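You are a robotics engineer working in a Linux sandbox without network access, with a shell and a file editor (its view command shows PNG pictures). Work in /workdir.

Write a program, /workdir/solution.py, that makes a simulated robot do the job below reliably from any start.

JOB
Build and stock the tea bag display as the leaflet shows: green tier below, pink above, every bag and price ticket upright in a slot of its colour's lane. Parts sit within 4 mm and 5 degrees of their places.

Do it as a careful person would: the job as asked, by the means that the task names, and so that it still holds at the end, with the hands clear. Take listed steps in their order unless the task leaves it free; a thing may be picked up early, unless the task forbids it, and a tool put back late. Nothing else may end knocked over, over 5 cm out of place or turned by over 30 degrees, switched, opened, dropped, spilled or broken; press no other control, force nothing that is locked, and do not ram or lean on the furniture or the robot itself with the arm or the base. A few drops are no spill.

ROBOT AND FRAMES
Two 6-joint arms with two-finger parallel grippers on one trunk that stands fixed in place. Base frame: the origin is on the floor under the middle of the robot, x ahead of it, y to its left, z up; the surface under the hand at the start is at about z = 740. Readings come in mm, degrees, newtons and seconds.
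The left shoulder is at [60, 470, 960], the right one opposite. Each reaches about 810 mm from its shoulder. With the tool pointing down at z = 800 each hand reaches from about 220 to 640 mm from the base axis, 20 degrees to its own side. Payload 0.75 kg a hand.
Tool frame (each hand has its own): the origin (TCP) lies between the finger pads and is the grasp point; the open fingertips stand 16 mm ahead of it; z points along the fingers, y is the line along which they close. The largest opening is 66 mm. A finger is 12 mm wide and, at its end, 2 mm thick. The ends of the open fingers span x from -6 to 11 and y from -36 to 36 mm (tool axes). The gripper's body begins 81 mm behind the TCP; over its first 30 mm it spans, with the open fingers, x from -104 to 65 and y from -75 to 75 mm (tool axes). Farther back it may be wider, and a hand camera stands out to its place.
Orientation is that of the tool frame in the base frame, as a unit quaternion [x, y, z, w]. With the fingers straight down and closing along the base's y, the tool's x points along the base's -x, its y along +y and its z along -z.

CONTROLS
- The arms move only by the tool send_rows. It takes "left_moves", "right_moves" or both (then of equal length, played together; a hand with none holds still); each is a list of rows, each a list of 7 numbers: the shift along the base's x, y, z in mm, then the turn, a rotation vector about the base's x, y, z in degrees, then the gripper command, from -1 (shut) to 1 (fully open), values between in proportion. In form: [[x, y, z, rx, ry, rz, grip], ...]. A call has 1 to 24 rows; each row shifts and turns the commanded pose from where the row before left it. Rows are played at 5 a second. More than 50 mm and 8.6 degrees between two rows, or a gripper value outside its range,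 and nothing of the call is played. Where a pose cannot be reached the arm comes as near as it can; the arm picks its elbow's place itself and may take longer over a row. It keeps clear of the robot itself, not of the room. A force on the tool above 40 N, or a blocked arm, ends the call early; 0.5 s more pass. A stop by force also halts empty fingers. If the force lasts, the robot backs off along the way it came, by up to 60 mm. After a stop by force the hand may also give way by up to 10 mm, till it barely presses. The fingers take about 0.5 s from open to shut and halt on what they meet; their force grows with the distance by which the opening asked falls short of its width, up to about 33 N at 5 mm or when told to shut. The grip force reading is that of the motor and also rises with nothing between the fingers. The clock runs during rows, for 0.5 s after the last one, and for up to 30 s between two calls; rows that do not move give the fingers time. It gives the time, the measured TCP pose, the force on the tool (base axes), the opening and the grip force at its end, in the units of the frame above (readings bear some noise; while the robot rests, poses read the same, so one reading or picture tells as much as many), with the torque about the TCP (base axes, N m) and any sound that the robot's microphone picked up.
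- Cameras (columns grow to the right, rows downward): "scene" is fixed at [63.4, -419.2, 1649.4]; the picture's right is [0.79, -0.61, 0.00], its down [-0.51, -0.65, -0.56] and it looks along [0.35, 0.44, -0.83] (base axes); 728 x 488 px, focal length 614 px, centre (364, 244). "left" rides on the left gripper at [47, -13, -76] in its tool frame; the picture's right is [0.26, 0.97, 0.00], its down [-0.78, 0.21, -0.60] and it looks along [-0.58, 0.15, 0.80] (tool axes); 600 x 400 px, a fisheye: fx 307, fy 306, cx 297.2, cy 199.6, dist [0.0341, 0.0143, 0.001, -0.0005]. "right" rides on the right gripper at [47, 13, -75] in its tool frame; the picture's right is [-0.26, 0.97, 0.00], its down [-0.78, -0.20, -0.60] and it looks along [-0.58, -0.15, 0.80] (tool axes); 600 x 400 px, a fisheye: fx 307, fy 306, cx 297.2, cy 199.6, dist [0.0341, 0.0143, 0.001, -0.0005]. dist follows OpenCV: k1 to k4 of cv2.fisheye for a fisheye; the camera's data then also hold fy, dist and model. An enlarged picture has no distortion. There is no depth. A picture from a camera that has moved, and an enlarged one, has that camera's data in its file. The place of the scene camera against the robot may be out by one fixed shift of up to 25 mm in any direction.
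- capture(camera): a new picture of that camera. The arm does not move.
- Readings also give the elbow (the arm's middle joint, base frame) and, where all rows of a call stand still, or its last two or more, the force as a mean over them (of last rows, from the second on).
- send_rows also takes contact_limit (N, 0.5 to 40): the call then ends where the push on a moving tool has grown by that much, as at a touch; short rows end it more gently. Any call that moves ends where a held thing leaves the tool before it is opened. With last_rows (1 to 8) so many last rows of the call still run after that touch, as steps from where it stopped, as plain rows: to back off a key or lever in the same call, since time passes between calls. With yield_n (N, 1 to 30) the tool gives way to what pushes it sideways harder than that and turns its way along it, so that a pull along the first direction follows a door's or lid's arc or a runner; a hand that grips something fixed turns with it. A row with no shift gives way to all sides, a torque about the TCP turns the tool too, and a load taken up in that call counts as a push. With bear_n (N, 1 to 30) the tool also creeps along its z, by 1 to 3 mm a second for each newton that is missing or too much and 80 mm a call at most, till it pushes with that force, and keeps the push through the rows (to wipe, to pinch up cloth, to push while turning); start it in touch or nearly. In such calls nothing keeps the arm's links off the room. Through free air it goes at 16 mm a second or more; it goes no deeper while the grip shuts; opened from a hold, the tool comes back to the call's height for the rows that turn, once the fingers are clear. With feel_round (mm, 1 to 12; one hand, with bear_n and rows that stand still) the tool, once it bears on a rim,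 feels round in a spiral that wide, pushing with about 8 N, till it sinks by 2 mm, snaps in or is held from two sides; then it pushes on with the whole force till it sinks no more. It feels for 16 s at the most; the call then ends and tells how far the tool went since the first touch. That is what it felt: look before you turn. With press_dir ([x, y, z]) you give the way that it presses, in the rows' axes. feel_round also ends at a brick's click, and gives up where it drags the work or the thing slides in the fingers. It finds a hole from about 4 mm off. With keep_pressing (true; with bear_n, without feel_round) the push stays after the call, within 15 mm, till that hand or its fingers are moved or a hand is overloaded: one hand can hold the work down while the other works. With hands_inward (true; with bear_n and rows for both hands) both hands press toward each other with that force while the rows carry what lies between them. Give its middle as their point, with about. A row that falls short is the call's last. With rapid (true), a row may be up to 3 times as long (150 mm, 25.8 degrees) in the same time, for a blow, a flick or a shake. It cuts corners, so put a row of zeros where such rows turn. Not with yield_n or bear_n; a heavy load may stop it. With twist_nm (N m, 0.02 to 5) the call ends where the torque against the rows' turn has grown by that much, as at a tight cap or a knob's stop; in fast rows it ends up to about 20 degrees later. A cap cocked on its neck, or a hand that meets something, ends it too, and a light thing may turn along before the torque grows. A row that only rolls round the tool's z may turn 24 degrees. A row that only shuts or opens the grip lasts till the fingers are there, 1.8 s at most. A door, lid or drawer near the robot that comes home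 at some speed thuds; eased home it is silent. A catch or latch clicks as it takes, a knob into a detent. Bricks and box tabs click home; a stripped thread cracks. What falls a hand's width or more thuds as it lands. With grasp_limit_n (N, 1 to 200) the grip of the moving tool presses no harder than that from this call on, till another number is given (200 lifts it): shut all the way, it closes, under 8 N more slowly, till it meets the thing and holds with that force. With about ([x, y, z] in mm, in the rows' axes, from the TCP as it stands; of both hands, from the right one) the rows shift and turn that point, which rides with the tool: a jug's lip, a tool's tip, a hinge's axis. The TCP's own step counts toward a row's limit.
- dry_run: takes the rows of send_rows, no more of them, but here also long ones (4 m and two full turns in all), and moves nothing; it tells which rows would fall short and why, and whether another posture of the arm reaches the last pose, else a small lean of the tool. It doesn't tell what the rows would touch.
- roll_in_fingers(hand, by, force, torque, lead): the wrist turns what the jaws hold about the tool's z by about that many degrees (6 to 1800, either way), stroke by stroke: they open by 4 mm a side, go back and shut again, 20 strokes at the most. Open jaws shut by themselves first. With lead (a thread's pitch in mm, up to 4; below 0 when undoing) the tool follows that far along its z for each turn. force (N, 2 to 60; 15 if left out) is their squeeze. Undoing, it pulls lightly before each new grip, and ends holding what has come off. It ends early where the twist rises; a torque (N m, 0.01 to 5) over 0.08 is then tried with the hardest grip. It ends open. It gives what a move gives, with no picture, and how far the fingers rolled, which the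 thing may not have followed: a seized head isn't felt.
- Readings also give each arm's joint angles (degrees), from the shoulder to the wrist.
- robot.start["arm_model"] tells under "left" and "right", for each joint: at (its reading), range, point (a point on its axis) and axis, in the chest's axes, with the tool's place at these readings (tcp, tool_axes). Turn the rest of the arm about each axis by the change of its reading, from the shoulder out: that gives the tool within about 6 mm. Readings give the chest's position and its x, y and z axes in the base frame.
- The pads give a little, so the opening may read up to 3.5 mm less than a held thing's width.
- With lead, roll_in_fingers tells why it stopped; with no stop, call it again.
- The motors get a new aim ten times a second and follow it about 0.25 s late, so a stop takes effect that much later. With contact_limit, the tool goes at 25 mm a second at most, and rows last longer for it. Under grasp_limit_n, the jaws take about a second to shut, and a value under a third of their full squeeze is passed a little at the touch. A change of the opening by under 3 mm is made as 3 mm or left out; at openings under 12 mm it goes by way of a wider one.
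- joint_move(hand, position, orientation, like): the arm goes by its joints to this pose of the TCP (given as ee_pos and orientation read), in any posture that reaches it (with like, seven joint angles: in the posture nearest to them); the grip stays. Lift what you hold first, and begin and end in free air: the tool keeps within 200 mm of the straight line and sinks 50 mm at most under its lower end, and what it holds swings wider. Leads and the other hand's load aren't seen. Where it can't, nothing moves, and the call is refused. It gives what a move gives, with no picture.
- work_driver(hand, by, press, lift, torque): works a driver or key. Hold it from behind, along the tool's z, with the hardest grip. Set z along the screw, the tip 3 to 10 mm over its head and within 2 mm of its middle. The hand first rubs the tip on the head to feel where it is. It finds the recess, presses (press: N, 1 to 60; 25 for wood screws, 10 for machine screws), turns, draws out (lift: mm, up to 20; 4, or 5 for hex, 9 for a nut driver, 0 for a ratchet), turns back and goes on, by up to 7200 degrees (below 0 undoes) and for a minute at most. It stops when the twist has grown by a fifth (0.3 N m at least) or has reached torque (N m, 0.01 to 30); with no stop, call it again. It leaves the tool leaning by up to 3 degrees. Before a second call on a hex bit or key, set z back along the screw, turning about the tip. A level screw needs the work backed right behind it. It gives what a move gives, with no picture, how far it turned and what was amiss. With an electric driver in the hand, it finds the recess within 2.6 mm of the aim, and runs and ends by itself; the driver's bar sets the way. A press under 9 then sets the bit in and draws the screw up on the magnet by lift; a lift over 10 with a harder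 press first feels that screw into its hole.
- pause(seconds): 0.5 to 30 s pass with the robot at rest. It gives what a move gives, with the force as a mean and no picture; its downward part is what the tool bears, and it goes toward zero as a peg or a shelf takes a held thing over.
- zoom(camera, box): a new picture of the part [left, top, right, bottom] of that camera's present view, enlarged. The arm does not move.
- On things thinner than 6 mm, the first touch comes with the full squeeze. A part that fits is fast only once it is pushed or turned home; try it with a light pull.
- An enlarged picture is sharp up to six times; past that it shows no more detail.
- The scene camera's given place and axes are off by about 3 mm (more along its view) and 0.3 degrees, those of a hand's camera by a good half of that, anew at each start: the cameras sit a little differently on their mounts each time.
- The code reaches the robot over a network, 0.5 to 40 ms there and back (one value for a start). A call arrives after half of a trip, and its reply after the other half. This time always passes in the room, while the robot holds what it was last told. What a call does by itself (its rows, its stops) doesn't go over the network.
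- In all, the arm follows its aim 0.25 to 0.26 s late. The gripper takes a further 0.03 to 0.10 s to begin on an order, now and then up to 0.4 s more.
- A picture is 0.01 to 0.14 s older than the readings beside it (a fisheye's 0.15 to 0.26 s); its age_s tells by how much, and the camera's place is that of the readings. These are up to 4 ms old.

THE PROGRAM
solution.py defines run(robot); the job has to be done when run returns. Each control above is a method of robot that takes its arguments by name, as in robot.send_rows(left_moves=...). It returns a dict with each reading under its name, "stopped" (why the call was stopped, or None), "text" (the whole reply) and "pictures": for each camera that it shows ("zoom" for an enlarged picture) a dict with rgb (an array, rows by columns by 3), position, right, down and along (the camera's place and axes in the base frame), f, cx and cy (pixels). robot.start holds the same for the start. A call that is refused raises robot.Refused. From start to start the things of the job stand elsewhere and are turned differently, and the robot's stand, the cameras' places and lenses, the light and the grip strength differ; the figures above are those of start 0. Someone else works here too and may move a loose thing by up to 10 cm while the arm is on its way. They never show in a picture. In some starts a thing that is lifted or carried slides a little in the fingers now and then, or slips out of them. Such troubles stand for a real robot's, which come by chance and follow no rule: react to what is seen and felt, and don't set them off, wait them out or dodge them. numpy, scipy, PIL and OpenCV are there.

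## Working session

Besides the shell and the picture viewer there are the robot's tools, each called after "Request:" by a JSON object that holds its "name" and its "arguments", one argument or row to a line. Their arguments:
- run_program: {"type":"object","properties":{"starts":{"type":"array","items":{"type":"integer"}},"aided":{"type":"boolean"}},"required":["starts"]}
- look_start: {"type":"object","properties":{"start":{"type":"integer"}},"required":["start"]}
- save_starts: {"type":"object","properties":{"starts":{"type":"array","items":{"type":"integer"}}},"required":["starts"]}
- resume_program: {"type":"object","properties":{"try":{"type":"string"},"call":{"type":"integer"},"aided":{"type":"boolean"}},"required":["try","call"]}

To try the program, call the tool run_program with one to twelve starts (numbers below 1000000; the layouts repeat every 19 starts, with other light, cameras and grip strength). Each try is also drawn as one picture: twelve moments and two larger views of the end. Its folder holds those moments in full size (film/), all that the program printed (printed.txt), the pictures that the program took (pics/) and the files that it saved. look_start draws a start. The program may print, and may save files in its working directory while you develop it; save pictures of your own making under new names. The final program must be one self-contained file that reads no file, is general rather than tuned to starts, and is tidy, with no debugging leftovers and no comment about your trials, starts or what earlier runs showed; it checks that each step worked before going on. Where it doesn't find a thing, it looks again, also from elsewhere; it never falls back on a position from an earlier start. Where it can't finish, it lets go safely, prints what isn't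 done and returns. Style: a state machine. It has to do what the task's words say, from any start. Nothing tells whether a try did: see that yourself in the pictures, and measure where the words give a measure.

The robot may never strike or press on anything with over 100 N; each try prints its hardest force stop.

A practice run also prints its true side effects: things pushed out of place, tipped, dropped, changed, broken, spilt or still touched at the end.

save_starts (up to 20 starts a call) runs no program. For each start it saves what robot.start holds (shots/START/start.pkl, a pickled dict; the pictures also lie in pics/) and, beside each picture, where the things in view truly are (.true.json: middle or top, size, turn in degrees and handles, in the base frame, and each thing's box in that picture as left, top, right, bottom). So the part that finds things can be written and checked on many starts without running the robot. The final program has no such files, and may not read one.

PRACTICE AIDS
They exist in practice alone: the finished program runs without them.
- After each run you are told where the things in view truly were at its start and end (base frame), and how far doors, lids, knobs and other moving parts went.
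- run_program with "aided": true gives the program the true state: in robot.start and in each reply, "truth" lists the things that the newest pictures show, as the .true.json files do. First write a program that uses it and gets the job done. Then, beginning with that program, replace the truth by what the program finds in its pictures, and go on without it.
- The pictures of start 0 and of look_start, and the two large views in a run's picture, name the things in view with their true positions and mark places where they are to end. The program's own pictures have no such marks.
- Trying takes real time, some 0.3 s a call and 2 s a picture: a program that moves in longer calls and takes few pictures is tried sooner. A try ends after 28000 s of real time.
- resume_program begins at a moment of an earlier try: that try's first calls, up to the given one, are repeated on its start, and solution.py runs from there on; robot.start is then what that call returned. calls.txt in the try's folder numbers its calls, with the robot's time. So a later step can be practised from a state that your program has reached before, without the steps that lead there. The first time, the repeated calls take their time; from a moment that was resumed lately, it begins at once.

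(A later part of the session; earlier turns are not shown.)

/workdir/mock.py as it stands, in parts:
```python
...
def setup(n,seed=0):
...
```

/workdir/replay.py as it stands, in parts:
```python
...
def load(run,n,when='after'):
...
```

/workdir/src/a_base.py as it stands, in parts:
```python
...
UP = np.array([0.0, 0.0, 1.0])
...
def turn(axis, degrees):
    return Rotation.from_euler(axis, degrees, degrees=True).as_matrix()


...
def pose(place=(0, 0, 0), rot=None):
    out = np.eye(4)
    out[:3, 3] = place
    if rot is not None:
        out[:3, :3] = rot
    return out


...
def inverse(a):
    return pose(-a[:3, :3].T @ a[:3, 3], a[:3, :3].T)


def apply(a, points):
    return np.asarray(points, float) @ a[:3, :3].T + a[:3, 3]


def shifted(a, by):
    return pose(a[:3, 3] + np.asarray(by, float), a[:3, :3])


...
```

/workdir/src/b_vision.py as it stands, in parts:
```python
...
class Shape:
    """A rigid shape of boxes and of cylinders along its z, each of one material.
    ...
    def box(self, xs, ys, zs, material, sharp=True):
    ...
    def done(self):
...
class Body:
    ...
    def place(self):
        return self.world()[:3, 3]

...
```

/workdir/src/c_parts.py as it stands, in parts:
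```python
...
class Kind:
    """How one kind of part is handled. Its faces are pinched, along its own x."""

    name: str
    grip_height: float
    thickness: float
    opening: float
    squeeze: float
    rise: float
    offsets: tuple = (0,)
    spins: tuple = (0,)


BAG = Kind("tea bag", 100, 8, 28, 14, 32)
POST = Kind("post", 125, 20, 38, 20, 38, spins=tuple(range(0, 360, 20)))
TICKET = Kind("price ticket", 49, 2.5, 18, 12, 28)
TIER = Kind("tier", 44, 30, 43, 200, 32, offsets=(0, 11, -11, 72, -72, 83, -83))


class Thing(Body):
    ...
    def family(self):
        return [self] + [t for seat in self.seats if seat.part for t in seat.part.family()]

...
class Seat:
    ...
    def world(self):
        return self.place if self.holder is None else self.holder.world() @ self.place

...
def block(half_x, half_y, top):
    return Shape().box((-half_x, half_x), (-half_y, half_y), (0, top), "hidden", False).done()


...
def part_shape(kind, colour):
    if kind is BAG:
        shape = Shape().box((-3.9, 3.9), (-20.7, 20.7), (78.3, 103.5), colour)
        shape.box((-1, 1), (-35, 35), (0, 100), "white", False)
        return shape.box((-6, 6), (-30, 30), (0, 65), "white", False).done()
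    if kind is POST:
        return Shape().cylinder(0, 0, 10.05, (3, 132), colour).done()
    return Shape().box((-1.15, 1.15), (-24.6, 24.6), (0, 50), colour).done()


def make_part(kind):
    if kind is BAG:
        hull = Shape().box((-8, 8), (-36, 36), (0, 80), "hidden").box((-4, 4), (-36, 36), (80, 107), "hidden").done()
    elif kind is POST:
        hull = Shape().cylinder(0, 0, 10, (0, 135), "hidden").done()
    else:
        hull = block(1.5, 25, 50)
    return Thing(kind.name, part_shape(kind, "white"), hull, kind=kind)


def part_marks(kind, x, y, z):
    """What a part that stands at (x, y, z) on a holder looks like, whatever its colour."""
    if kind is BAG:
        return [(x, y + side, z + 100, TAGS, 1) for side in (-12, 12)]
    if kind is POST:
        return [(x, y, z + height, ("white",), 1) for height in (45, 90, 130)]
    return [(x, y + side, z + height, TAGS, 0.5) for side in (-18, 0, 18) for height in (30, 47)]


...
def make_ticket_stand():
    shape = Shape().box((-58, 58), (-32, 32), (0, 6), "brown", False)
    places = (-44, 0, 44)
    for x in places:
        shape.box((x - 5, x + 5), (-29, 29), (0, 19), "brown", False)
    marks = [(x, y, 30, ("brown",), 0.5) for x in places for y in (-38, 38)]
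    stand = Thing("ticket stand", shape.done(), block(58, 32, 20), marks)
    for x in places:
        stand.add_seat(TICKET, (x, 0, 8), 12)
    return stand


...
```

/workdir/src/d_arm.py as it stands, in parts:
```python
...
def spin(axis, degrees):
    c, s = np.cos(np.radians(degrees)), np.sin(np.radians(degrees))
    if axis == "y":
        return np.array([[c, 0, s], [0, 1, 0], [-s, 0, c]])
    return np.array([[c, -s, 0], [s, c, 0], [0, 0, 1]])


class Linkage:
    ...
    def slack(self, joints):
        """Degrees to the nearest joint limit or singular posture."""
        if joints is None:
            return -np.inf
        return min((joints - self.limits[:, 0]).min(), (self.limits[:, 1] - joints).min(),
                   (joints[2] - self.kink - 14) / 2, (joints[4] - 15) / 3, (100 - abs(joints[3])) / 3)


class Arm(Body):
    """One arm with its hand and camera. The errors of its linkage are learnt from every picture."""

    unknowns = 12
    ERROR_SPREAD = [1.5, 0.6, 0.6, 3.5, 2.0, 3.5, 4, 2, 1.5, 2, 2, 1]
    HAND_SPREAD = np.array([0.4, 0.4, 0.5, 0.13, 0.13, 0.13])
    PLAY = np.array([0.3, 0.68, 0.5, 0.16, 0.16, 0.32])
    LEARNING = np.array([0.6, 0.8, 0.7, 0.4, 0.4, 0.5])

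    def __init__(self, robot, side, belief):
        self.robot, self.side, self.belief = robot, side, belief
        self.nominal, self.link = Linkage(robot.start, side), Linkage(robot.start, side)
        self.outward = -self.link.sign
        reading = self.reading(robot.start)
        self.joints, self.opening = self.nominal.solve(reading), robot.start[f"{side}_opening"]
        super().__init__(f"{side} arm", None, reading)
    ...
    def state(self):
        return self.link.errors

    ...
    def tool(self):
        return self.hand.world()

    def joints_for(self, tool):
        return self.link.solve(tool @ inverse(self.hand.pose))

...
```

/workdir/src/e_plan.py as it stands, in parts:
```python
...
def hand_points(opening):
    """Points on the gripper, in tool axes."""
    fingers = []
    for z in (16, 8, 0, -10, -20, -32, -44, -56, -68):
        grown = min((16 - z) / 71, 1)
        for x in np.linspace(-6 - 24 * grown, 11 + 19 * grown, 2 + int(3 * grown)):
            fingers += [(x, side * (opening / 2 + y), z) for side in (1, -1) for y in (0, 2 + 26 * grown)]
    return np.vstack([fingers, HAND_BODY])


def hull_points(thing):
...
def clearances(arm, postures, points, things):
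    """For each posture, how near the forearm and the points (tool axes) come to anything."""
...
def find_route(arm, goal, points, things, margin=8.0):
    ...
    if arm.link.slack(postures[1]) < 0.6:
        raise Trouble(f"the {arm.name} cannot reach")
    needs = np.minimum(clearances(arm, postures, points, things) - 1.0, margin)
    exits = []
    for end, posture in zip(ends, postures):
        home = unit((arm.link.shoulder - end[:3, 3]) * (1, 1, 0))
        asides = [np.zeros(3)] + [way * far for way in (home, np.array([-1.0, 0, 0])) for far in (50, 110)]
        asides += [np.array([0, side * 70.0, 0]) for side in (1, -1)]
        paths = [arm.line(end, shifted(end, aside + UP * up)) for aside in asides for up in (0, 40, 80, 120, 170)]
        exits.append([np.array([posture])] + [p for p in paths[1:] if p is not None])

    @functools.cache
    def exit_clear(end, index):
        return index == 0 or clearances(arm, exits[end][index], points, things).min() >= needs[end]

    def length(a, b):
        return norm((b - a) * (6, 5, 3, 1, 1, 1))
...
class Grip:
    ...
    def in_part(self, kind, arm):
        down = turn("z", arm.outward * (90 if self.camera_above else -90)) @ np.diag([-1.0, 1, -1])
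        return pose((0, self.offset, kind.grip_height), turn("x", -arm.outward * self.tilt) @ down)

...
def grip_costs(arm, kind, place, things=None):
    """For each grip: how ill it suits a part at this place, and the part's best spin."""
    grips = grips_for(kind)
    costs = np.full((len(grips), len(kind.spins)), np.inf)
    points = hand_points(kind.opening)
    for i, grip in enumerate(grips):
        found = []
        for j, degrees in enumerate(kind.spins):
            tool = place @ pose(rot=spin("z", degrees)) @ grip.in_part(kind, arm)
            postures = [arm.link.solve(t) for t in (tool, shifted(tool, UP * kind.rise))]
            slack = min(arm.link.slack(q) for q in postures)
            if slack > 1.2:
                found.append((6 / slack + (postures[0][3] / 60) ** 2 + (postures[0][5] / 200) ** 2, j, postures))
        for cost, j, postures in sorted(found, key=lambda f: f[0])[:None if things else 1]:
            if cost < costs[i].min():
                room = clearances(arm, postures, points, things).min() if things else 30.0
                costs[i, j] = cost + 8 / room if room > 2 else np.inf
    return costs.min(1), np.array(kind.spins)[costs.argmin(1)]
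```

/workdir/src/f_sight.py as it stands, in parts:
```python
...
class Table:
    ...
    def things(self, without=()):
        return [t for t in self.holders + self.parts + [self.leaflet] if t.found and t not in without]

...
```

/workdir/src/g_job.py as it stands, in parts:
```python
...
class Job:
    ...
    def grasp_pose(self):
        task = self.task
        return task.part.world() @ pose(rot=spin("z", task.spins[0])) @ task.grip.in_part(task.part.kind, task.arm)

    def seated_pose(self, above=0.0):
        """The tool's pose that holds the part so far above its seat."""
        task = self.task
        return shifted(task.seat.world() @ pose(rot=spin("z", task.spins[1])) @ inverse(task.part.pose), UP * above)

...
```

View /workdir/start0/pics/000_scene.png

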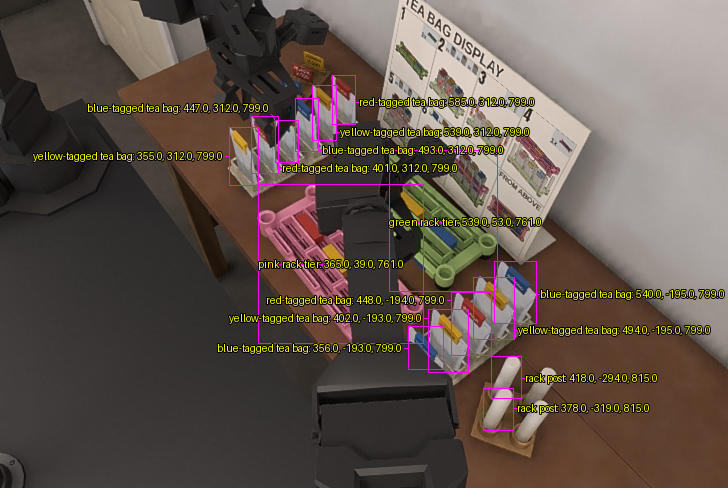

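```bash
cd /workdir; python3 brief.py 013_start0 | cut -c1-200; grep -A3 "^  insert" runs/013_start0/log.txt | grep move | cut -c1-150 | sed -n '1,60p' | awk 'NR%1==0' | head -36
```

```text
r pink tier t34 o-11: GR.... 29.9
l green tier t28: GR..... 29.9 AL.... IN [0.9 -1.2 3.3] V15 [194 225] seat [0.6 -1.2 0. 0. 0. 0.1] AL........ IN [0.3 0.6 4.6] V18 [164 223] seat [-0.1 0.5 0. 0. 0. -0.2]
r red t34: V19 [37 50] seat [-0.6 -0.1 -0. 0. -0.2 0.1] GR.. 7.5 AL.... IN [0.8 1. 4.4] [2.6 0.4 6.9] V22 [29 34] seat [2.4 0.2 0.2 -0.1 1.1 -0.1]
r yellow t15: V23 [36 40] seat [0.2 -0.3 0.1 0.1 0. -0.1] GR... 7.5 AL.... IN [1.2 1.4 2.] [2.2 2.3 6.8] V26 [24 38] seat [1.6 1. -0.3 -0.4 0.9 -0.4]
l blue t22: V27 [33 37] seat [-0.3 0.1 0. -0. -0.1 -0. ] GR. 7.5 AL.... IN [0.7 -0.4 1.4] [1.4 -1.1 5.8] V30 [30 35] seat [-1.1 -0. 0.2 0. -0.3 -0.3]
l blue t15: V31 [24 40] seat [-0.1 0.1 0. -0. -0.1 0. ] GR.... 7.5 AL.... IN [1. 1.5 -0.7] [2.1 -1.4 5.3] V34 [42 48] seat [0.5 -1.1 0.1 0.4 0. 0.8]
r red t22: V35 [40 42] seat [0.8 -0.3 0.1 0.1 0.2 -0.1] GR. 7.5 AL.... IN [-2.5 -1.8 -3.2] [1.5 0.7 7.3] V38 [41 51] seat [1.5 0.5 0.2 -0.2 0.8 0.9]
r yellow t15: V39 [38 42] seat [0.9 -0.2 0. 0. 0.2 -0. ] GR.... 7.8 AL.. IN [0.1 -0.5 2.1] [1.2 1.1 6.8] V42 [46 51] seat [0.8 0.5 0.5 -0.2 -0.1 0.1]
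r post t50: V43 [19 19] seat [0.5 0. -0. -0.1 0.2 0. ] GR. 17.7 AL.... IN [0.4 0.4 0.9] [1.3 1.9 6.7] V46 [19 19] seat [0.6 0.6 -0. -0.2 0.2 -0. ]
r post t22: V47 [20 21] seat [0.5 0.2 -0. -0.1 0.2 -0. ] GR. 18.7 AL.. IN [0.3 -0.9 0.5] [2.1 0. 5.7] V51 [16 17] seat [-1.5 0.4 -0.1 -0.2 -0.6 0. ]
r post t34: V52 [24 24] seat [0.8 -0.2 -0. 0. 0.3 0. ] GR.. 17.7 AL....... IN [-0.6 0.9 0.9] [0.4 3.5 7.7] V56 [28 31] seat [1. -1.2 -0. 0.5 0.4 0. ]
r post t22: V57 [4 20] seat [0.8 0.3 -0.1 -0.1 0.4 0. ] GR... 18.7 AL... IN [-0.4 1.2 -2.5] [1.1 2. 6.] V60 [14 21] seat [-0.4 -0.4 -0.2 0.1 -0.2 -0. ]
l pink tier t28: V61 [212 272] seat [-0.8 0.5 -0. 0. 0. -0.2] GR. 29.9 AL.... IN [-0.3 -0.1 0.9] [-0.4 -0.9 3.8] V64 [230 311] seat [-0.1 -0.4 -0.3 0.1 0.1 -0.1]
l red t15: V65 [38 39] seat [-0.5 0.1 0. -0. -0.2 0. ] GR. 7.8 AL. IN [-1.4 -2. 1.6] [3.3 -2.3 6.1] V68 [22 35] seat [0.5 -0.4 -0.1 0.2 0.4 -0.7]
l yellow t22: V69 [36 36] seat [0.5 0.1 0. -0. 0.1 0. ] GR... 7.5 AL. IN [0.1 0.1 0.9] [0.1 -1.8 5.6] V72 [30 35] seat [-0.9 -0. 0.2 0. -0.5 -0. ]
r blue t22: V73 [50 50] seat [0.5 -0.1 0.1 0. 0.1 -0. ] GR... 7.5 AL.. IN [0.2 -0.2 -2.1] [0.7 2.5 6.] V76 [33 35] seat [0. 0.3 0.3 -0.1 0.3 0.8]
r blue t15: V77 [35 40] seat [1. -0.2 0.1 0.1 0.3 -0. ] GR. 7.5 AL.... IN [-0.1 -0.1 -2.1] [1.6 2.7 6.4] V80 [50 51] seat [1.3 0. 0.2 -0. 0.9 0.2]
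l yellow t15: V81 [47 51] seat [-0.9 0. 0.1 -0. -0.4 0. ] GR... 7.5 AL.... IN [0.4 -0.7 -0.9] [2.8 -0.9 7.5] V84 [41 50] seat [0.9 -0.4 0.3 0.2 0. -0.2]
l red t15: V85 [19 46] seat [0.7 0.2 0. -0. 0.1 0.1] GR... 7.5 AL.. IN [0.4 0.3 -0.3] [1.5 -1.1 5.7] V89 [50 52] seat [-0.1 0.9 0.1 -0.4 0.2 -0.8]
l blue price ticket t0: *File "solution.py", line 1575, in run *File "solution.py", line 1292, in run *File "solution.py", line 1567, in g *File "solution.py", line 1427, in approach
    raise Trouble(f"the {part} or its place is out of reach")
    <run_path>.Trouble: the blue price ticket or its place is out of reach
real 604.6153011322021 cpu 47.213312218
   move c56 l by [ 0.2 -0.5 -8.5] off [ 0.9 -1.2  3.3 -0.1 -0.2  0.1] f [-6.7  5.7  4.8] o 29.9 
   move c58 l by [ 0. -0. 32.] off [ 0.7 -2.7  5.1 -0.6 -0.3 -0.4] f [ 2.1 -1.9 -4.9] o 42.8 
   move c74 r by [ 1.1  0.1 -9.2] off [ 0.3  0.6  4.6  0.2 -0.1 -0.1] f [-10.1 -10.    3.1] o 29.9 
   move c76 r by [ 0. -0. 32.] off [-0.6  0.4 -2.4 -0.2  0.3 -0.2] f [ 7.9  6.7 -3.6] o 42.8 
   move c93 r by [  0.3   0.4 -12.2] off [ 0.8  1.   4.4  0.  -0.2  0.1] f [-2.7 -1.7  2.6] o 7.5 
   move c94 r by [ -0.8  -1.  -20. ] off [ 2.6  0.4  6.9  0.5 -0.4 -0.1] f [2.8 4.3 6.5] o 7.5 
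   move c114 r by [  0.5  -0.4 -14.4] off [1.2 1.4 2.  0.1 0.  0. ] f [-1.  -0.5  2.9] o 7.5 
   move c115 r by [ -1.2  -1.4 -17.5] off [ 2.2  2.3  6.8  0.6 -0.2 -0.2] f [-3.5 -3.   8.5] o 7.5 
   move c135 l by [  0.7  -0.  -15. ] off [ 0.7 -0.4  1.4  0.  -0.1  0. ] f [ 0.8 -2.7  2.5] o 7.5 
   move c136 l by [ -0.7   0.4 -16.9] off [ 1.4 -1.1  5.8 -0.6 -0.1  0.2] f [ 1.8 -2.4  7.8] o 7.5 
   move c157 l by [ -0.3  -0.3 -12.9] off [ 1.   1.5 -0.7  0.  -0.1  0.2] f [-4.   5.7  0.4] o 7.5 
   move c158 l by [ -1.   -1.5 -14.7] off [ 2.1 -1.4  5.3 -0.4 -0.4  0.1] f [0.7 1.3 7.7] o 7.5 
   move c177 r by [  0.3   0.7 -12.1] off [-2.5 -1.8 -3.2 -0.6  0.3  0.4] f [ -9.  -13.6  -0.6] o 7.5 
   move c178 r by [  2.5   1.8 -12.4] off [ 1.5  0.7  7.3  0.5 -0.2  0. ] f [-0.4 -1.1  7.1] o 7.5 
   move c197 r by [ -0.1   0.5 -13.8] off [ 0.1 -0.5  2.1  0.1 -0.2  0.2] f [-1.  -1.7  2.1] o 7.5 
   move c198 r by [ -0.1   0.5 -17.6] off [ 1.2  1.1  6.8  0.3 -0.4  0.3] f [-5.6 -8.8  5.7] o 7.5 
   move c219 r by [  0.3  -1.1 -11.8] off [ 0.4  0.4  0.9  0.2 -0.  -0.1] f [-0.1 -1.1  2.2] o 17.7 
   move c220 r by [ -0.4  -0.3 -15. ] off [ 1.3  1.9  6.7  0.5 -0.4  0.1] f [ 0.  -1.2  5. ] o 17.7 
   move c239 r by [ -0.2  -0.5 -13.8] off [ 0.3 -0.9  0.5 -0.1 -0.1 -0.2] f [1.2 0.9 3. ] o 18.7 
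   move c240 r by [ -0.3   0.8 -14.5] off [ 2.1  0.   5.7  0.  -0.6  0. ] f [ 4.4  4.6 11.8] o 18.7 
   move c263 r by [  0.6  -0.  -13.8] off [-0.6  0.9  0.9 -0.1 -0.   0.2] f [-3.5 -9.  -0.7] o 17.3 
   move c264 r by [  0.6  -0.9 -15. ] off [ 0.4  3.5  7.7  1.1 -0.6  0.2] f [5.1 9.  4.4] o 17.3 
   move c283 r by [ -0.5  -0.3 -14.2] off [-0.4  1.2 -2.5 -0.1  0.   0.3] f [2.7 4.4 1.3] o 18.7 
   move c284 r by [  0.3  -1.2 -11.5] off [ 1.1  2.   6.   0.3 -0.2 -0.4] f [ 5.   5.6 12. ] o 18.7 
   move c305 l by [ -0.4  -1.3 -13.3] off [-0.3 -0.1  0.9 -0.4 -0.3  0.1] f [-0.2  1.4  0.7] o 29.9 
   move c306 l by [  0.3   0.1 -14.9] off [-0.4 -0.9  3.8 -0.6 -0.3  0.1] f [-3.4  3.7  2.2] o 29.9 
   move c322 l by [ -0.6   0.1 -13.7] off [-1.4 -2.   1.6 -0.2  0.1 -0.4] f [-0.9  0.1  1.5] o 7.8 
   move c323 l by [  1.4   2.  -17.1] off [ 3.3 -2.3  6.1 -0.8 -0.6 -0. ] f [ 0.8 -2.1  8.6] o 7.8 
   move c340 l by [  0.1  -0.4 -15. ] off [ 0.1  0.1  0.9 -0.1 -0.2  0.1] f [ 7.9 -8.3  1.5] o 7.5 
   move c341 l by [ -0.2  -0.1 -16.4] off [ 0.1 -1.8  5.6 -1.  -0.4  0. ] f [ 0.3 -0.4  7.4] o 7.5 
   move c360 r by [ -1.1  -0.3 -13.5] off [ 0.2 -0.2 -2.1 -0.   0.1 -0.2] f [8.5 7.7 1.3] o 7.5 
   move c361 r by [ -0.3   0.2 -13.4] off [ 0.7  2.5  6.   0.9 -0.4 -0.1] f [ 4.8  3.3 11.1] o 7.5 
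   move c379 r by [  0.7   0.3 -12.4] off [-0.1 -0.1 -2.1  0.   0.1 -0.1] f [2.5 2.1 2.9] o 7.5 
   move c380 r by [  0.    0.1 -13.4] off [ 1.6  2.7  6.4  1.1 -0.6 -0.1] f [ 3.9  5.4 12. ] o 7.5 
   move c400 l by [  0.8  -0.3 -12.6] off [ 0.4 -0.7 -0.9  0.2 -0.1  0. ] f [-3.1  2.7  0. ] o 7.5 
   move c401 l by [ -0.4   0.7 -14.6] off [ 2.8 -0.9  7.5 -1.1 -0.5  0.1] f [ 5.  -9.3  5.3] o 7.5 
```

```bash
cd /workdir; python3 - <<'E'
import re
def sub(f,a,b,n=1):
    s=open(f).read(); assert a in s,(f,a); open(f,'w').write(s.replace(a,b,n))
f='src/c_parts.py'
sub(f,'''    rise: float
    offsets: tuple = (0,)
    spins: tuple = (0,)
''','''    rise: float
    press: float
    lean: float = 0.0
    offsets: tuple = (0,)
    spins: tuple = (0,)

    def handled(self, place, spin):
        """The frame in which the fingers hold a part that stands at this place."""
        return place @ pose(rot=turn("z", spin) @ turn("y", -self.lean))
''')
sub(f,'''BAG = Kind("tea bag", 100, 8, 28, 14, 32)
POST = Kind("post", 125, 20, 38, 20, 38, spins=tuple(range(0, 360, 20)))
TICKET = Kind("price ticket", 49, 2.5, 18, 12, 28)
TIER = Kind("tier", 44, 30, 43, 200, 32, offsets=(0, 11, -11, 72, -72, 83, -83))''','''BAG = Kind("tea bag", grip_height=100, thickness=8, opening=28, squeeze=14, rise=32, press=-1)
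POST = Kind("post", grip_height=125, thickness=20, opening=38, squeeze=20, rise=38, press=3,
            spins=tuple(range(0, 360, 20)))
TICKET = Kind("price ticket", grip_height=46, thickness=2.3, opening=13, squeeze=15, rise=26, press=1.5, lean=2)
TIER = Kind("tier", grip_height=44, thickness=30, opening=43, squeeze=200, rise=32, press=4,
            offsets=(0, 11, -11, 72, -72, 83, -83))''')
sub(f,'(-24.6, 24.6), (0, 50), colour)','(-24.6, 24.6), (0, 44), colour)')
sub(f,'''hull = Shape().box((-8, 8), (-36, 36), (0, 80), "hidden").box((-4, 4), (-36, 36), (80, 107), "hidden").done()''','''hull = Shape().box((-8, 8), (-36, 36), (0, 70), "hidden").box((-1.5, 1.5), (-36, 36), (70, 102), "hidden")
        hull.box((-4, 4), (-21, 21), (78, 106), "hidden").done()''')
sub(f,'block(1.5, 25, 50)','block(1.5, 25, 44)')
sub(f,'for height in (30, 47)]','for height in (24, 40)]')
sub(f,'(-58, 58), (-32, 32), (0, 6)','(-58, 58), (-34, 34), (0, 6)')
sub(f,'(-29, 29), (0, 19)','(-29, 29), (0, 18)')
sub(f,'block(58, 32, 20)','block(58, 34, 19)')
sub(f,'(x, 0, 8), 12)','(x, 0, 6), 12)')
f='src/e_plan.py'
sub(f,'''        grown = min((16 - z) / 71, 1)
        for x in np.linspace(-6 - 24 * grown, 11 + 19 * grown, 2 + int(3 * grown)):
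            fingers += [(x, side * (opening / 2 + y), z) for side in (1, -1) for y in (0, 2 + 26 * grown)]''','''        grown, thick = min((16 - z) / 71, 1), min(2 + 0.4 * (16 - z), 25)
        for x in np.linspace(-6 - 24 * grown, 11 + 19 * grown, 2 + int(3 * grown)):
            fingers += [(x, side * (opening / 2 + y), z) for side in (1, -1) for y in (0, thick)]''')
sub(f,'''tool = place @ pose(rot=spin("z", degrees)) @ grip.in_part(kind, arm)''','''tool = kind.handled(place, degrees) @ grip.in_part(kind, arm)''')
sub(f,'''costs[i, j] = cost + 8 / room if room > 2 else np.inf''','''costs[i, j] = cost + 16 / (room + 3) if room > -1.5 else np.inf''')
f='src/g_job.py'
sub(f,'''return task.part.world() @ pose(rot=spin("z", task.spins[0])) @ task.grip.in_part(task.part.kind, task.arm)''','''return task.part.kind.handled(task.part.world(), task.spins[0]) @ task.grip.in_part(task.part.kind, task.arm)''')
sub(f,'''return shifted(task.seat.world() @ pose(rot=spin("z", task.spins[1])) @ inverse(task.part.pose), UP * above)''','''return shifted(task.part.kind.handled(task.seat.world(), task.spins[1]) @ inverse(task.part.pose), UP * above)''')
f='src/d_arm.py'
sub(f,'PLAY = np.array([0.3, 0.68, 0.5, 0.16, 0.16, 0.32])','PLAY = np.array([0.3, 0.78, 0.5, 0.16, 0.16, 0.32])')
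sub(f,'LEARNING = np.array([0.6, 0.8, 0.7, 0.4, 0.4, 0.5])','LEARNING = np.array([0.6, 0.7, 0.35, 0.3, 0.2, 0.4])')
sub('src/e_plan.py','for up in (0, 40, 80, 120, 170)]','for up in (0, 25, 45, 65, 90, 125, 170)]')
E
cat dev.py | head -30; (timeout 560 ./py mock.py 0 1 2 3 4 5 6 7 8 > o1.txt 2>&1 & timeout 560 ./py mock.py 9 10 11 12 13 14 15 16 17 18 > o2.txt 2>&1; wait); cat o1.txt o2.txt | cut -c1-420
```

```text
import json,pickle,glob,sys,numpy as np,cv2
from PIL import Image
def loadpic(f):
    f=f[:-4] if f.endswith('.png') else f
    p=json.load(open(f+'.json')); p={k:(np.array(v) if isinstance(v,list) else v) for k,v in p.items()}
    p['rgb']=np.array(Image.open(f+'.png').convert('RGB')); return p
def save(im,f): Image.fromarray(np.clip(im,0,255).astype(np.uint8)).save(f)
def grid(ims,cols):
    h=max(i.shape[0] for i in ims); w=max(i.shape[1] for i in ims)
    M=np.zeros((h*((len(ims)+cols-1)//cols),w*cols,3),np.uint8)
    for j,i in enumerate(ims): M[h*(j//cols):h*(j//cols)+i.shape[0],w*(j%cols):w*(j%cols)+i.shape[1]]=i
    return M
import os
def src(*names):
    return '\n'.join(open(f).read() for f in sorted(glob.glob('/workdir/src/*.py')) if not names or os.path.basename(f)[0] in names)
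def overlay(view,edges,k=1,crop=None):
    im=np.clip(view.image*min(200/view.light,1.6),0,255).astype(np.uint8)
    if k!=1: im=cv2.resize(im,None,fx=k,fy=k,interpolation=cv2.INTER_CUBIC)
    for e in edges:
        if e.view is not view: continue
        m=e.misses()
        for p,w,d in zip(e.predicted(),e.weight,m):
            c=(0,255,0) if w and abs(d)<1.5 else (255,255,0) if w else (0,255,255)
            cv2.circle(im,tuple(np.rint(((p+.5)*k-.5)*16).astype(int)),12,c,-1,cv2.LINE_AA,4)
    return im
0 22 29s calls 296 rows 3066 [365.  30.] Rp:34o-11(6) Lg:22(4) Rr:34(5) Ry:15(3) Lb:22(3) Lb:15(4) Rr:22(5) Ry:15(4) Rp:50(12) Rp:22(2) Rp:40(5) Rp:22(2) Lp:22(3) Ly:22(3) Lr:15(2) Rb:22(3) Rb:15(3) Ly:15(4) Lr:15(3) Lr:22(6) Lb:22(6) Ly:22(6)
1 10 14s calls 125 rows 1258 [352. -22.] Lp:28(4) Rg:28(5) Lb:28(4) Ly:15(4) Rr:22(3) Rr:15(4) Lb:22(4) Ly:15(4) Rp:34(5) !!! carry the right arm finds no free way
2 22 31s calls 301 rows 3113 [362.   1.] Lp:28(4) Rg:34o-11(7) Lb:28(4) Ly:15(3) Rr:28(4) Rr:22(4) Ry:15(4) Lb:22(4) Rp:40(6) Rp:15(2) Rp:34(3) Rp:22(1) Lp:28(4) Ly:22(3) Lr:15(3) Rb:22(3) Rb:15(3) Ry:22(3) Lr:15(3) Lb:22(7) Lr:22(7) Ly:22(6)
3 3 5s calls 36 rows 408 [409. -26.] Lp:28vo72(14) Rg:34(5) !!! carry the left arm finds no free way
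4 22 30s calls 296 rows 3074 [376. -25.] Lp:22o72(11) Rg:22(4) Lb:34(4) Ly:22(3) Rr:22(4) Rr:15(4) Lb:28(4) Ly:15(4) Rp:40(5) Rp:15(2) Rp:28(3) Rp:22(2) Rp:22(3) Rb:15(3) Ry:22(3) Lr:22(3) Lr:15(3) Ry:15(3) Rb:15(3) Lb:28(7) Ly:22(6) Lr:22(6)
5 3 5s calls 35 rows 412 [380.  37.] Rp:22vo-72(13) Lg:22(4) !!! carry the right arm finds no free way
6 22 34s calls 299 rows 3131 [360. -24.] Lp:34(5) Rg:22(4) Lb:34(4) Ly:22(3) Rr:22(3) Rr:15(4) Lb:28(4) Ly:15(4) Rp:34(5) Rp:15(2) Rp:28(3) Rp:22(2) Rp:22(3) Rb:15(3) Ry:22(3) Lr:34(5) Lr:15(3) Ry:15(3) Rb:15(3) Lb:28(7) Lr:22(7) Ly:22(6)
7 3 6s calls 36 rows 412 [353.  76.] Rp:22vo-72(13) Lg:15(4) !!! carry the right arm finds no free way
8 22 35s calls 297 rows 3158 [362.  -1.] Lp:28(4) Rg:34o-11(7) Lb:28(4) Rr:28(5) Ry:15(3) Rr:22(4) Ly:8(4) Lb:22(4) Rp:40(6) Rp:15(2) Rp:34(3) Rp:22(1) Rp:28(4) Ry:22(3) Rb:15(3) Lr:15(3) Ly:22(4) Lr:15(3) Rb:15(3) Lb:22(9) Lr:8(7) Ly:15(7)
9 23 31s calls 311 rows 3200 [367.  37.] Rp:40o-11(8) Lg:22(3) Rr:34(5) Ry:22(3) Lb:22(3) Lb:15(3) Rr:28(5) Ry:15(4) Rp:22(2) Lp:28(3) Rp:15(2) Rp:40(5) Rp:22(2) Lp:22(3) Lr:34(9) Ly:22(3) Rb:22(3) Rb:15(3) Ly:15(4) Lr:15(3) Ly:22(6) Lb:22(6) Lr:22(6)
10 3 5s calls 35 rows 413 [424. -35.] Lp:34vo83(19) Rg:28o-72(14) !!! carry the left arm finds no free way
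11 22 28s calls 298 rows 3083 [360.  13.] Rp:28(5) Lg:22(4) Rr:28(4) Ry:15(3) Lb:22(4) Lb:15(4) Rr:22(4) Ry:15(4) Rp:45(8) Rp:15(2) Rp:34(4) Rp:22(2) Lp:28(3) Lr:15(3) Ly:22(3) Rb:22(3) Rb:15(3) Ly:15(3) Lr:15(3) Lb:22(7) Lr:22(7) Ly:22(7)
12 22 33s calls 295 rows 3058 [370. -44.] Lp:34o11(6) Rg:22(4) Lb:40(6) Ly:22(3) Rr:22(3) Rr:15(4) Lb:28(5) Ly:15(4) Rp:34(4) Rp:15(2) Rp:28(3) Rp:22(2) Rp:28(3) Rb:15(3) Ry:22(3) Lr:22(3) Lr:15(3) Ry:15(3) Rb:15(3) Lb:34(12) Lr:8(7) Ly:15(7)
13 22 31s calls 297 rows 3039 [374.   0.] Rp:34(5) Lg:34o11(6) Rr:28(4) Lb:28(4) Ly:15(4) Lb:22(4) Rr:22(4) Ry:15(4) Rp:45(7) Rp:15(2) Rp:34(3) Rp:22(1) Lp:34(4) Ly:22(3) Lr:15(3) Rb:15(3) Rb:15(3) Ry:22(3) Lr:15(3) Lb:22(7) Lr:22(7) Ly:22(7)
14 23 31s calls 316 rows 3295 [413.  23.] Rp:34vo-72(15) Lg:34o11(6) Rr:40(6) Lb:28(4) Ly:15(3) Lb:22(4) Rr:34(5) Ry:15(3) Rp:22(4) Lp:34(3) Rp:15(3) Rp:40(6) Rp:22(2) Lp:40o11(7) Ly:28(4) Lr:22(2) Rb:22(3) Ry:28(4) Rb:22(3) Lr:15(3) Ly:8(7) Lb:22(6) Lr:22(6)
15 21 32s calls 262 rows 2722 [360. -98.] Lp:28o83(14) Rg:15(3) Rr:15(4) Ry:15(3) Rb:15(3) Lb:40(7) Ly:22(4) Lr:15(4) Rp:28(4) Rp:15(3) Rp:22(3) Rp:22(2) Rp:15(3) Lb*:22(3) Rb:22(3) Rb:15(4) Ry:15(3) Lr:28(3) Ly:34(5) Rr:15(3) !!! carry the right arm finds no free way
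16 22 32s calls 295 rows 3059 [372.   0.] Rp:34(5) Lg:34o11(7) Rr:28(4) Ry:15(3) Lb:28(4) Ly:15(4) Lb:22(4) Rr:22(4) Rp:45(8) Rp:15(2) Rp:34(4) Rp:22(2) Lp:34(4) Ly:22(3) Lr:22(3) Rb:15(3) Ry:22(3) Rb:22(3) Lr:15(3) Lb:22(7) Lr:22(7) Ly:22(6)
17 24 41s calls 326 rows 3422 [349.  97.] Rp:28o-72(15) Lg:15(3) Ry:28(4) Rb:28(4) Lr:15(3) Rr:40(6) Ry:22(4) Rb:15(4) Rp:22(3) Lp:22(2) Rp:15(2) Lp:22(2) Rp:22(2) Rp:15(2) Lp:15(3) Ly:15(3) Lb:22(3) Lr:15(3) Rr:50(15) Lb:15(3) Ly:15(3) Ly:15(6) Lb:22(6) Lr:22(6)
18 22 37s calls 297 rows 3136 [357. -15.] Lp:28(4) Rg:22(3) Lb:28(4) Ly:15(4) Rr:22(3) Rr:15(4) Lb:22(4) Ly:15(4) Rp:40(5) Rp:15(2) Rp:28(4) Rp:22(2) Rp:28(3) Rb:15(3) Ry:22(3) Lr:22(3) Lr:15(3) Ry:15(3) Rb:22(3) Lb:22(8) Lr:15(7) Ly:22(7)
```

```bash
cd /workdir; cat > t_route.py <<'E'
import sys
from mock import *
import mock
n=int(sys.argv[1]); bot,job=setup(n); state=job.survey
np.set_printoptions(suppress=True,precision=1,linewidth=200)
try:
    while state: state=state()
except Trouble as e:
    k=job.task; arm=k.arm; goal=job.seated_pose(k.seat.depth+job.HOVER); load=arm.load.family()
    print(n,e,k.part,k.grip,'seat',k.seat.world()[:3,3],'tool',arm.tool()[:3,3],'goal',goal[:3,3],'q',arm.joints_for(goal),'stores',[s.place()[:2] for s in job.table.stores],job.table.leaflet.place())
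    pts=np.vstack([hand_points(arm.opening),apply(arm.load.pose,hull_points(arm.load))]); things=job.table.things(load)
    for name,end in (('start',arm.tool()),('goal',goal)):
        for up in (0,20,40,60,90,130):
            q=arm.joints_for(shifted(end,UP*up))
            if q is None: print(name,up,None); continue
            c={str(t)+str(t.place()[:2].round()):round(clearances(arm,[q],pts,[t])[0],1) for t in things}
            print(name,up,'slack %.1f'%arm.link.slack(q),q,{k:v for k,v in c.items() if v<9.9})
E
for n in 1 3 10; do ./py t_route.py $n | cut -c1-330; done & for n in 5 7 15; do ./py t_route.py $n | cut -c1-330; done > o2.txt; wait; cat o2.txt
```

```text
1 the right arm finds no free way post Grip(tilt=34, camera_above=True, offset=0) seat [402. 123. 762.] tool [ 604.8 -469.5  911. ] goal [402. 123. 915.] q [  61.9   52.9   39.6   -8.2   54.4 -165.3] stores [array([440., 209.]), array([ 463. , -286.5]), array([ 584.5, -442.2]), array([498.4, 344. ])] [619. -35. 740.]
start 0 slack 17.2 [-11.8  42.7  59.6  34.3  81.8  80.2] {}
start 20 slack 16.1 [-11.8  41.7  57.5  34.1  84.3  82. ] {}
start 40 slack 14.8 [-11.8  41.   54.9  34.   87.1  83.8] {}
start 60 slack 13.3 [-11.8  40.6  51.8  33.9  90.   85.8] {}
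start 90 slack 10.3 [-11.8  40.7  45.9  34.1  94.8  89. ] {}
start 130 slack 4.4 [-11.8  42.9  34.1  34.9 102.7  94.5] {}
goal 0 slack 7.2 [  61.9   52.9   39.6   -8.2   54.4 -165.3] {'green tier[352. -22.]': np.float64(7.0)}
goal 20 slack 5.4 [  61.9   52.8   36.    -7.8   58.1 -165.9] {}
goal 40 slack 2.9 [  61.9   53.4   31.    -7.5   62.4 -166.6] {}
goal 60 slack -1.0 [  61.9   55.4   23.3   -7.2   68.1 -167.4] {}
goal 90 None
goal 130 None
3 the left arm finds no free way pink tier Grip(tilt=28, camera_above=False, offset=72) seat [555. -20. 740.] tool [ 270.  500. 1124.] goal [555.  52. 794.] q [ 33.2  65.5  36.   25.8  64.6 -65.1] stores [array([506. , 201.5]), array([ 490. , -296.8]), array([ 613. , -462.8]), array([452.1, 336.5])] [658. -67. 740.]
start 0 slack 17.5 [-26.5 -22.8 103.3  20.7 108.5  68.5] {}
start 20 slack 14.0 [-26.5 -22.   98.8  21.2 112.   70. ] {}
start 40 slack 10.4 [-26.5 -21.   94.   21.8 115.6  71.5] {}
start 60 slack 6.9 [-26.5 -19.8  89.   22.6 119.1  73.1] {}
start 90 slack 1.5 [-26.5 -17.5  80.7  24.  124.5  75.8] {}
start 130 slack -6.3 [-26.5 -13.1  67.8  26.9 132.3  80.5] {}
goal 0 slack 4.5 [ 33.2  65.5  36.   25.8  64.6 -65.1] {}
goal 20 slack 5.1 [ 33.2  63.9  35.4  25.3  66.7 -64.1] {}
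goal 40 slack 4.5 [ 33.2  62.6  34.1  24.9  69.  -62.9] {}
goal 60 slack 3.5 [ 33.2  61.7  32.1  24.4  71.7 -61.6] {}
goal 90 slack 0.9 [ 33.2  61.3  27.1  23.8  76.6 -59.3] {}
goal 130 None
10 the left arm finds no free way pink tier Grip(tilt=34, camera_above=False, offset=83) seat [570. -29. 740.] tool [ 270.  500. 1124.] goal [570.  54. 794.] q [ 30.8  67.5  34.   32.5  63.5 -70.1] stores [array([498.3, 192.7]), array([ 491. , -305.2]), array([ 559.1, -444.8]), array([640.2, 327.7])] [672. -42. 740.]
start 0 slack 17.4 [-26.5 -22.7 103.2  20.7 108.6  68.5] {}
start 20 slack 13.9 [-26.5 -22.   98.7  21.2 112.1  70. ] {}
start 40 slack 10.4 [-26.5 -21.   93.9  21.8 115.6  71.5] {}
start 60 slack 6.9 [-26.5 -19.8  88.9  22.6 119.1  73.1] {}
start 90 slack 1.4 [-26.5 -17.4  80.6  24.  124.6  75.9] {}
start 130 slack -6.3 [-26.5 -13.   67.7  27.  132.3  80.6] {}
goal 0 slack 2.5 [ 30.8  67.5  34.   32.5  63.5 -70.1] {'yellow tea bag[567. 196.]': np.float64(6.1)}
goal 20 slack 4.2 [ 30.8  65.7  33.7  31.9  65.3 -68.9] {'yellow tea bag[567. 196.]': np.float64(7.5)}
goal 40 slack 3.7 [ 30.8  64.3  32.7  31.4  67.3 -67.5] {}
goal 60 slack 2.8 [ 30.8  63.3  30.9  30.8  69.8 -65.9] {}
goal 90 slack 0.5 [ 30.8  62.8  26.2  29.9  74.3 -63.2] {}
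goal 130 None
5 the right arm finds no free way pink tier Grip(tilt=22, camera_above=False, offset=-72) seat [526.  43. 740.] tool [ 270. -500. 1124.] goal [526. -29. 794.] q [ 38.2  65.2  34.9  18.7  67.  -57.2] stores [array([428. , 306.8]), array([ 424. , -184.5]), array([ 512. , -353.4]), array([561. , 441.8])] [623.  50. 740.]
start 0 slack 17.5 [-26.5 -22.8 103.3  20.7 108.5  68.6] {}
start 20 slack 14.0 [-26.5 -22.   98.8  21.2 112.   70. ] {}
start 40 slack 10.5 [-26.5 -21.1  94.1  21.8 115.5  71.5] {}
start 60 slack 7.0 [-26.5 -19.8  89.   22.5 119.   73.1] {}
start 90 slack 1.5 [-26.5 -17.5  80.8  24.  124.5  75.9] {}
start 130 slack -6.2 [-26.5 -13.1  67.9  26.9 132.2  80.6] {}
goal 0 slack 4.8 [ 38.2  65.2  34.9  18.7  67.  -57.2] {}
goal 20 slack 4.4 [ 38.2  63.8  34.   18.4  69.3 -56.4] {}
goal 40 slack 3.6 [ 38.2  62.7  32.3  18.1  71.9 -55.5] {}
goal 60 slack 2.3 [ 38.2  62.   29.8  17.8  74.9 -54.5] {}
goal 90 slack -1.1 [ 38.2  62.5  23.1  17.4  80.8 -52.6] {}
goal 130 None
7 the right arm finds no free way pink tier Grip(tilt=22, camera_above=False, offset=-72) seat [499.  76. 740.] tool [ 270. -500. 1124.] goal [499.   4. 794.] q [ 42.3  65.4  34.5  17.7  66.  -52.9] stores [array([424.8, 343.7]), array([ 445., -145.]), array([ 492., -303.]), array([529. , 478.7])] [627.  97. 740.]
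start 0 slack 17.4 [-26.6 -22.8 103.3  20.7 108.6  68.5] {}
start 20 slack 13.9 [-26.6 -22.1  98.8  21.2 112.1  69.9] {}
start 40 slack 10.4 [-26.6 -21.1  94.   21.8 115.6  71.5] {}
start 60 slack 6.8 [-26.6 -19.8  89.   22.6 119.2  73.1] {}
start 90 slack 1.4 [-26.6 -17.5  80.7  24.  124.6  75.8] {}
start 130 slack -6.3 [-26.6 -13.1  67.8  26.9 132.3  80.5] {}
goal 0 slack 4.6 [ 42.3  65.4  34.5  17.7  66.  -52.9] {}
goal 20 slack 4.2 [ 42.3  63.9  33.6  17.4  68.2 -52.2] {}
goal 40 slack 3.3 [ 42.3  62.8  31.9  17.1  70.9 -51.3] {}
goal 60 slack 2.0 [ 42.3  62.2  29.3  16.8  74.  -50.3] {}
goal 90 slack -1.5 [ 42.3  62.9  22.2  16.3  80.1 -48.4] {}
goal 130 None
15 the right arm finds no free way red tea bag Grip(tilt=15, camera_above=True, offset=0) seat [335.  -15.  901.5] tool [ 453.3 -349.3  878. ] goal [ 335.  -15. 1031.] q [ 55.7  27.   58.5   8.5  82.2 145.5] stores [array([463., 124.]), array([ 430.3, -347.7]), array([ 573.5, -501.6]), array([525.5, 259. ])] [ 610. -110.  740.]
start 0 slack 13.5 [ 10.1  16.4 105.8  17.8  55.4  94.2] {}
start 20 slack 14.6 [ 10.1  14.5 104.2  17.1  58.7  95.5] {}
start 40 slack 15.7 [ 10.1  12.8 102.5  16.5  62.   96.6] {}
start 60 slack 16.8 [ 10.1  11.3 100.5  16.   65.4  97.7] {}
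start 90 slack 18.5 [10.1  9.5 97.  15.4 70.5 99.3] {}
start 130 slack 20.8 [ 10.1   7.8  91.4  14.9  77.5 101.2] {}
goal 0 slack 16.6 [ 55.7  27.   58.5   8.5  82.2 145.5] {'pink tier[360. -98.]': np.float64(9.0)}
goal 20 slack 14.2 [ 55.7  27.6  53.6   8.4  86.4 146.1] {}
goal 40 slack 11.3 [ 55.7  28.7  47.8   8.4  91.  146.8] {}
goal 60 slack 7.7 [ 55.7  30.6  40.6   8.4  96.2 147.5] {}
goal 90 slack -1.6 [ 55.7  37.5  22.    8.8 107.8 149.3] {}
goal 130 None
```

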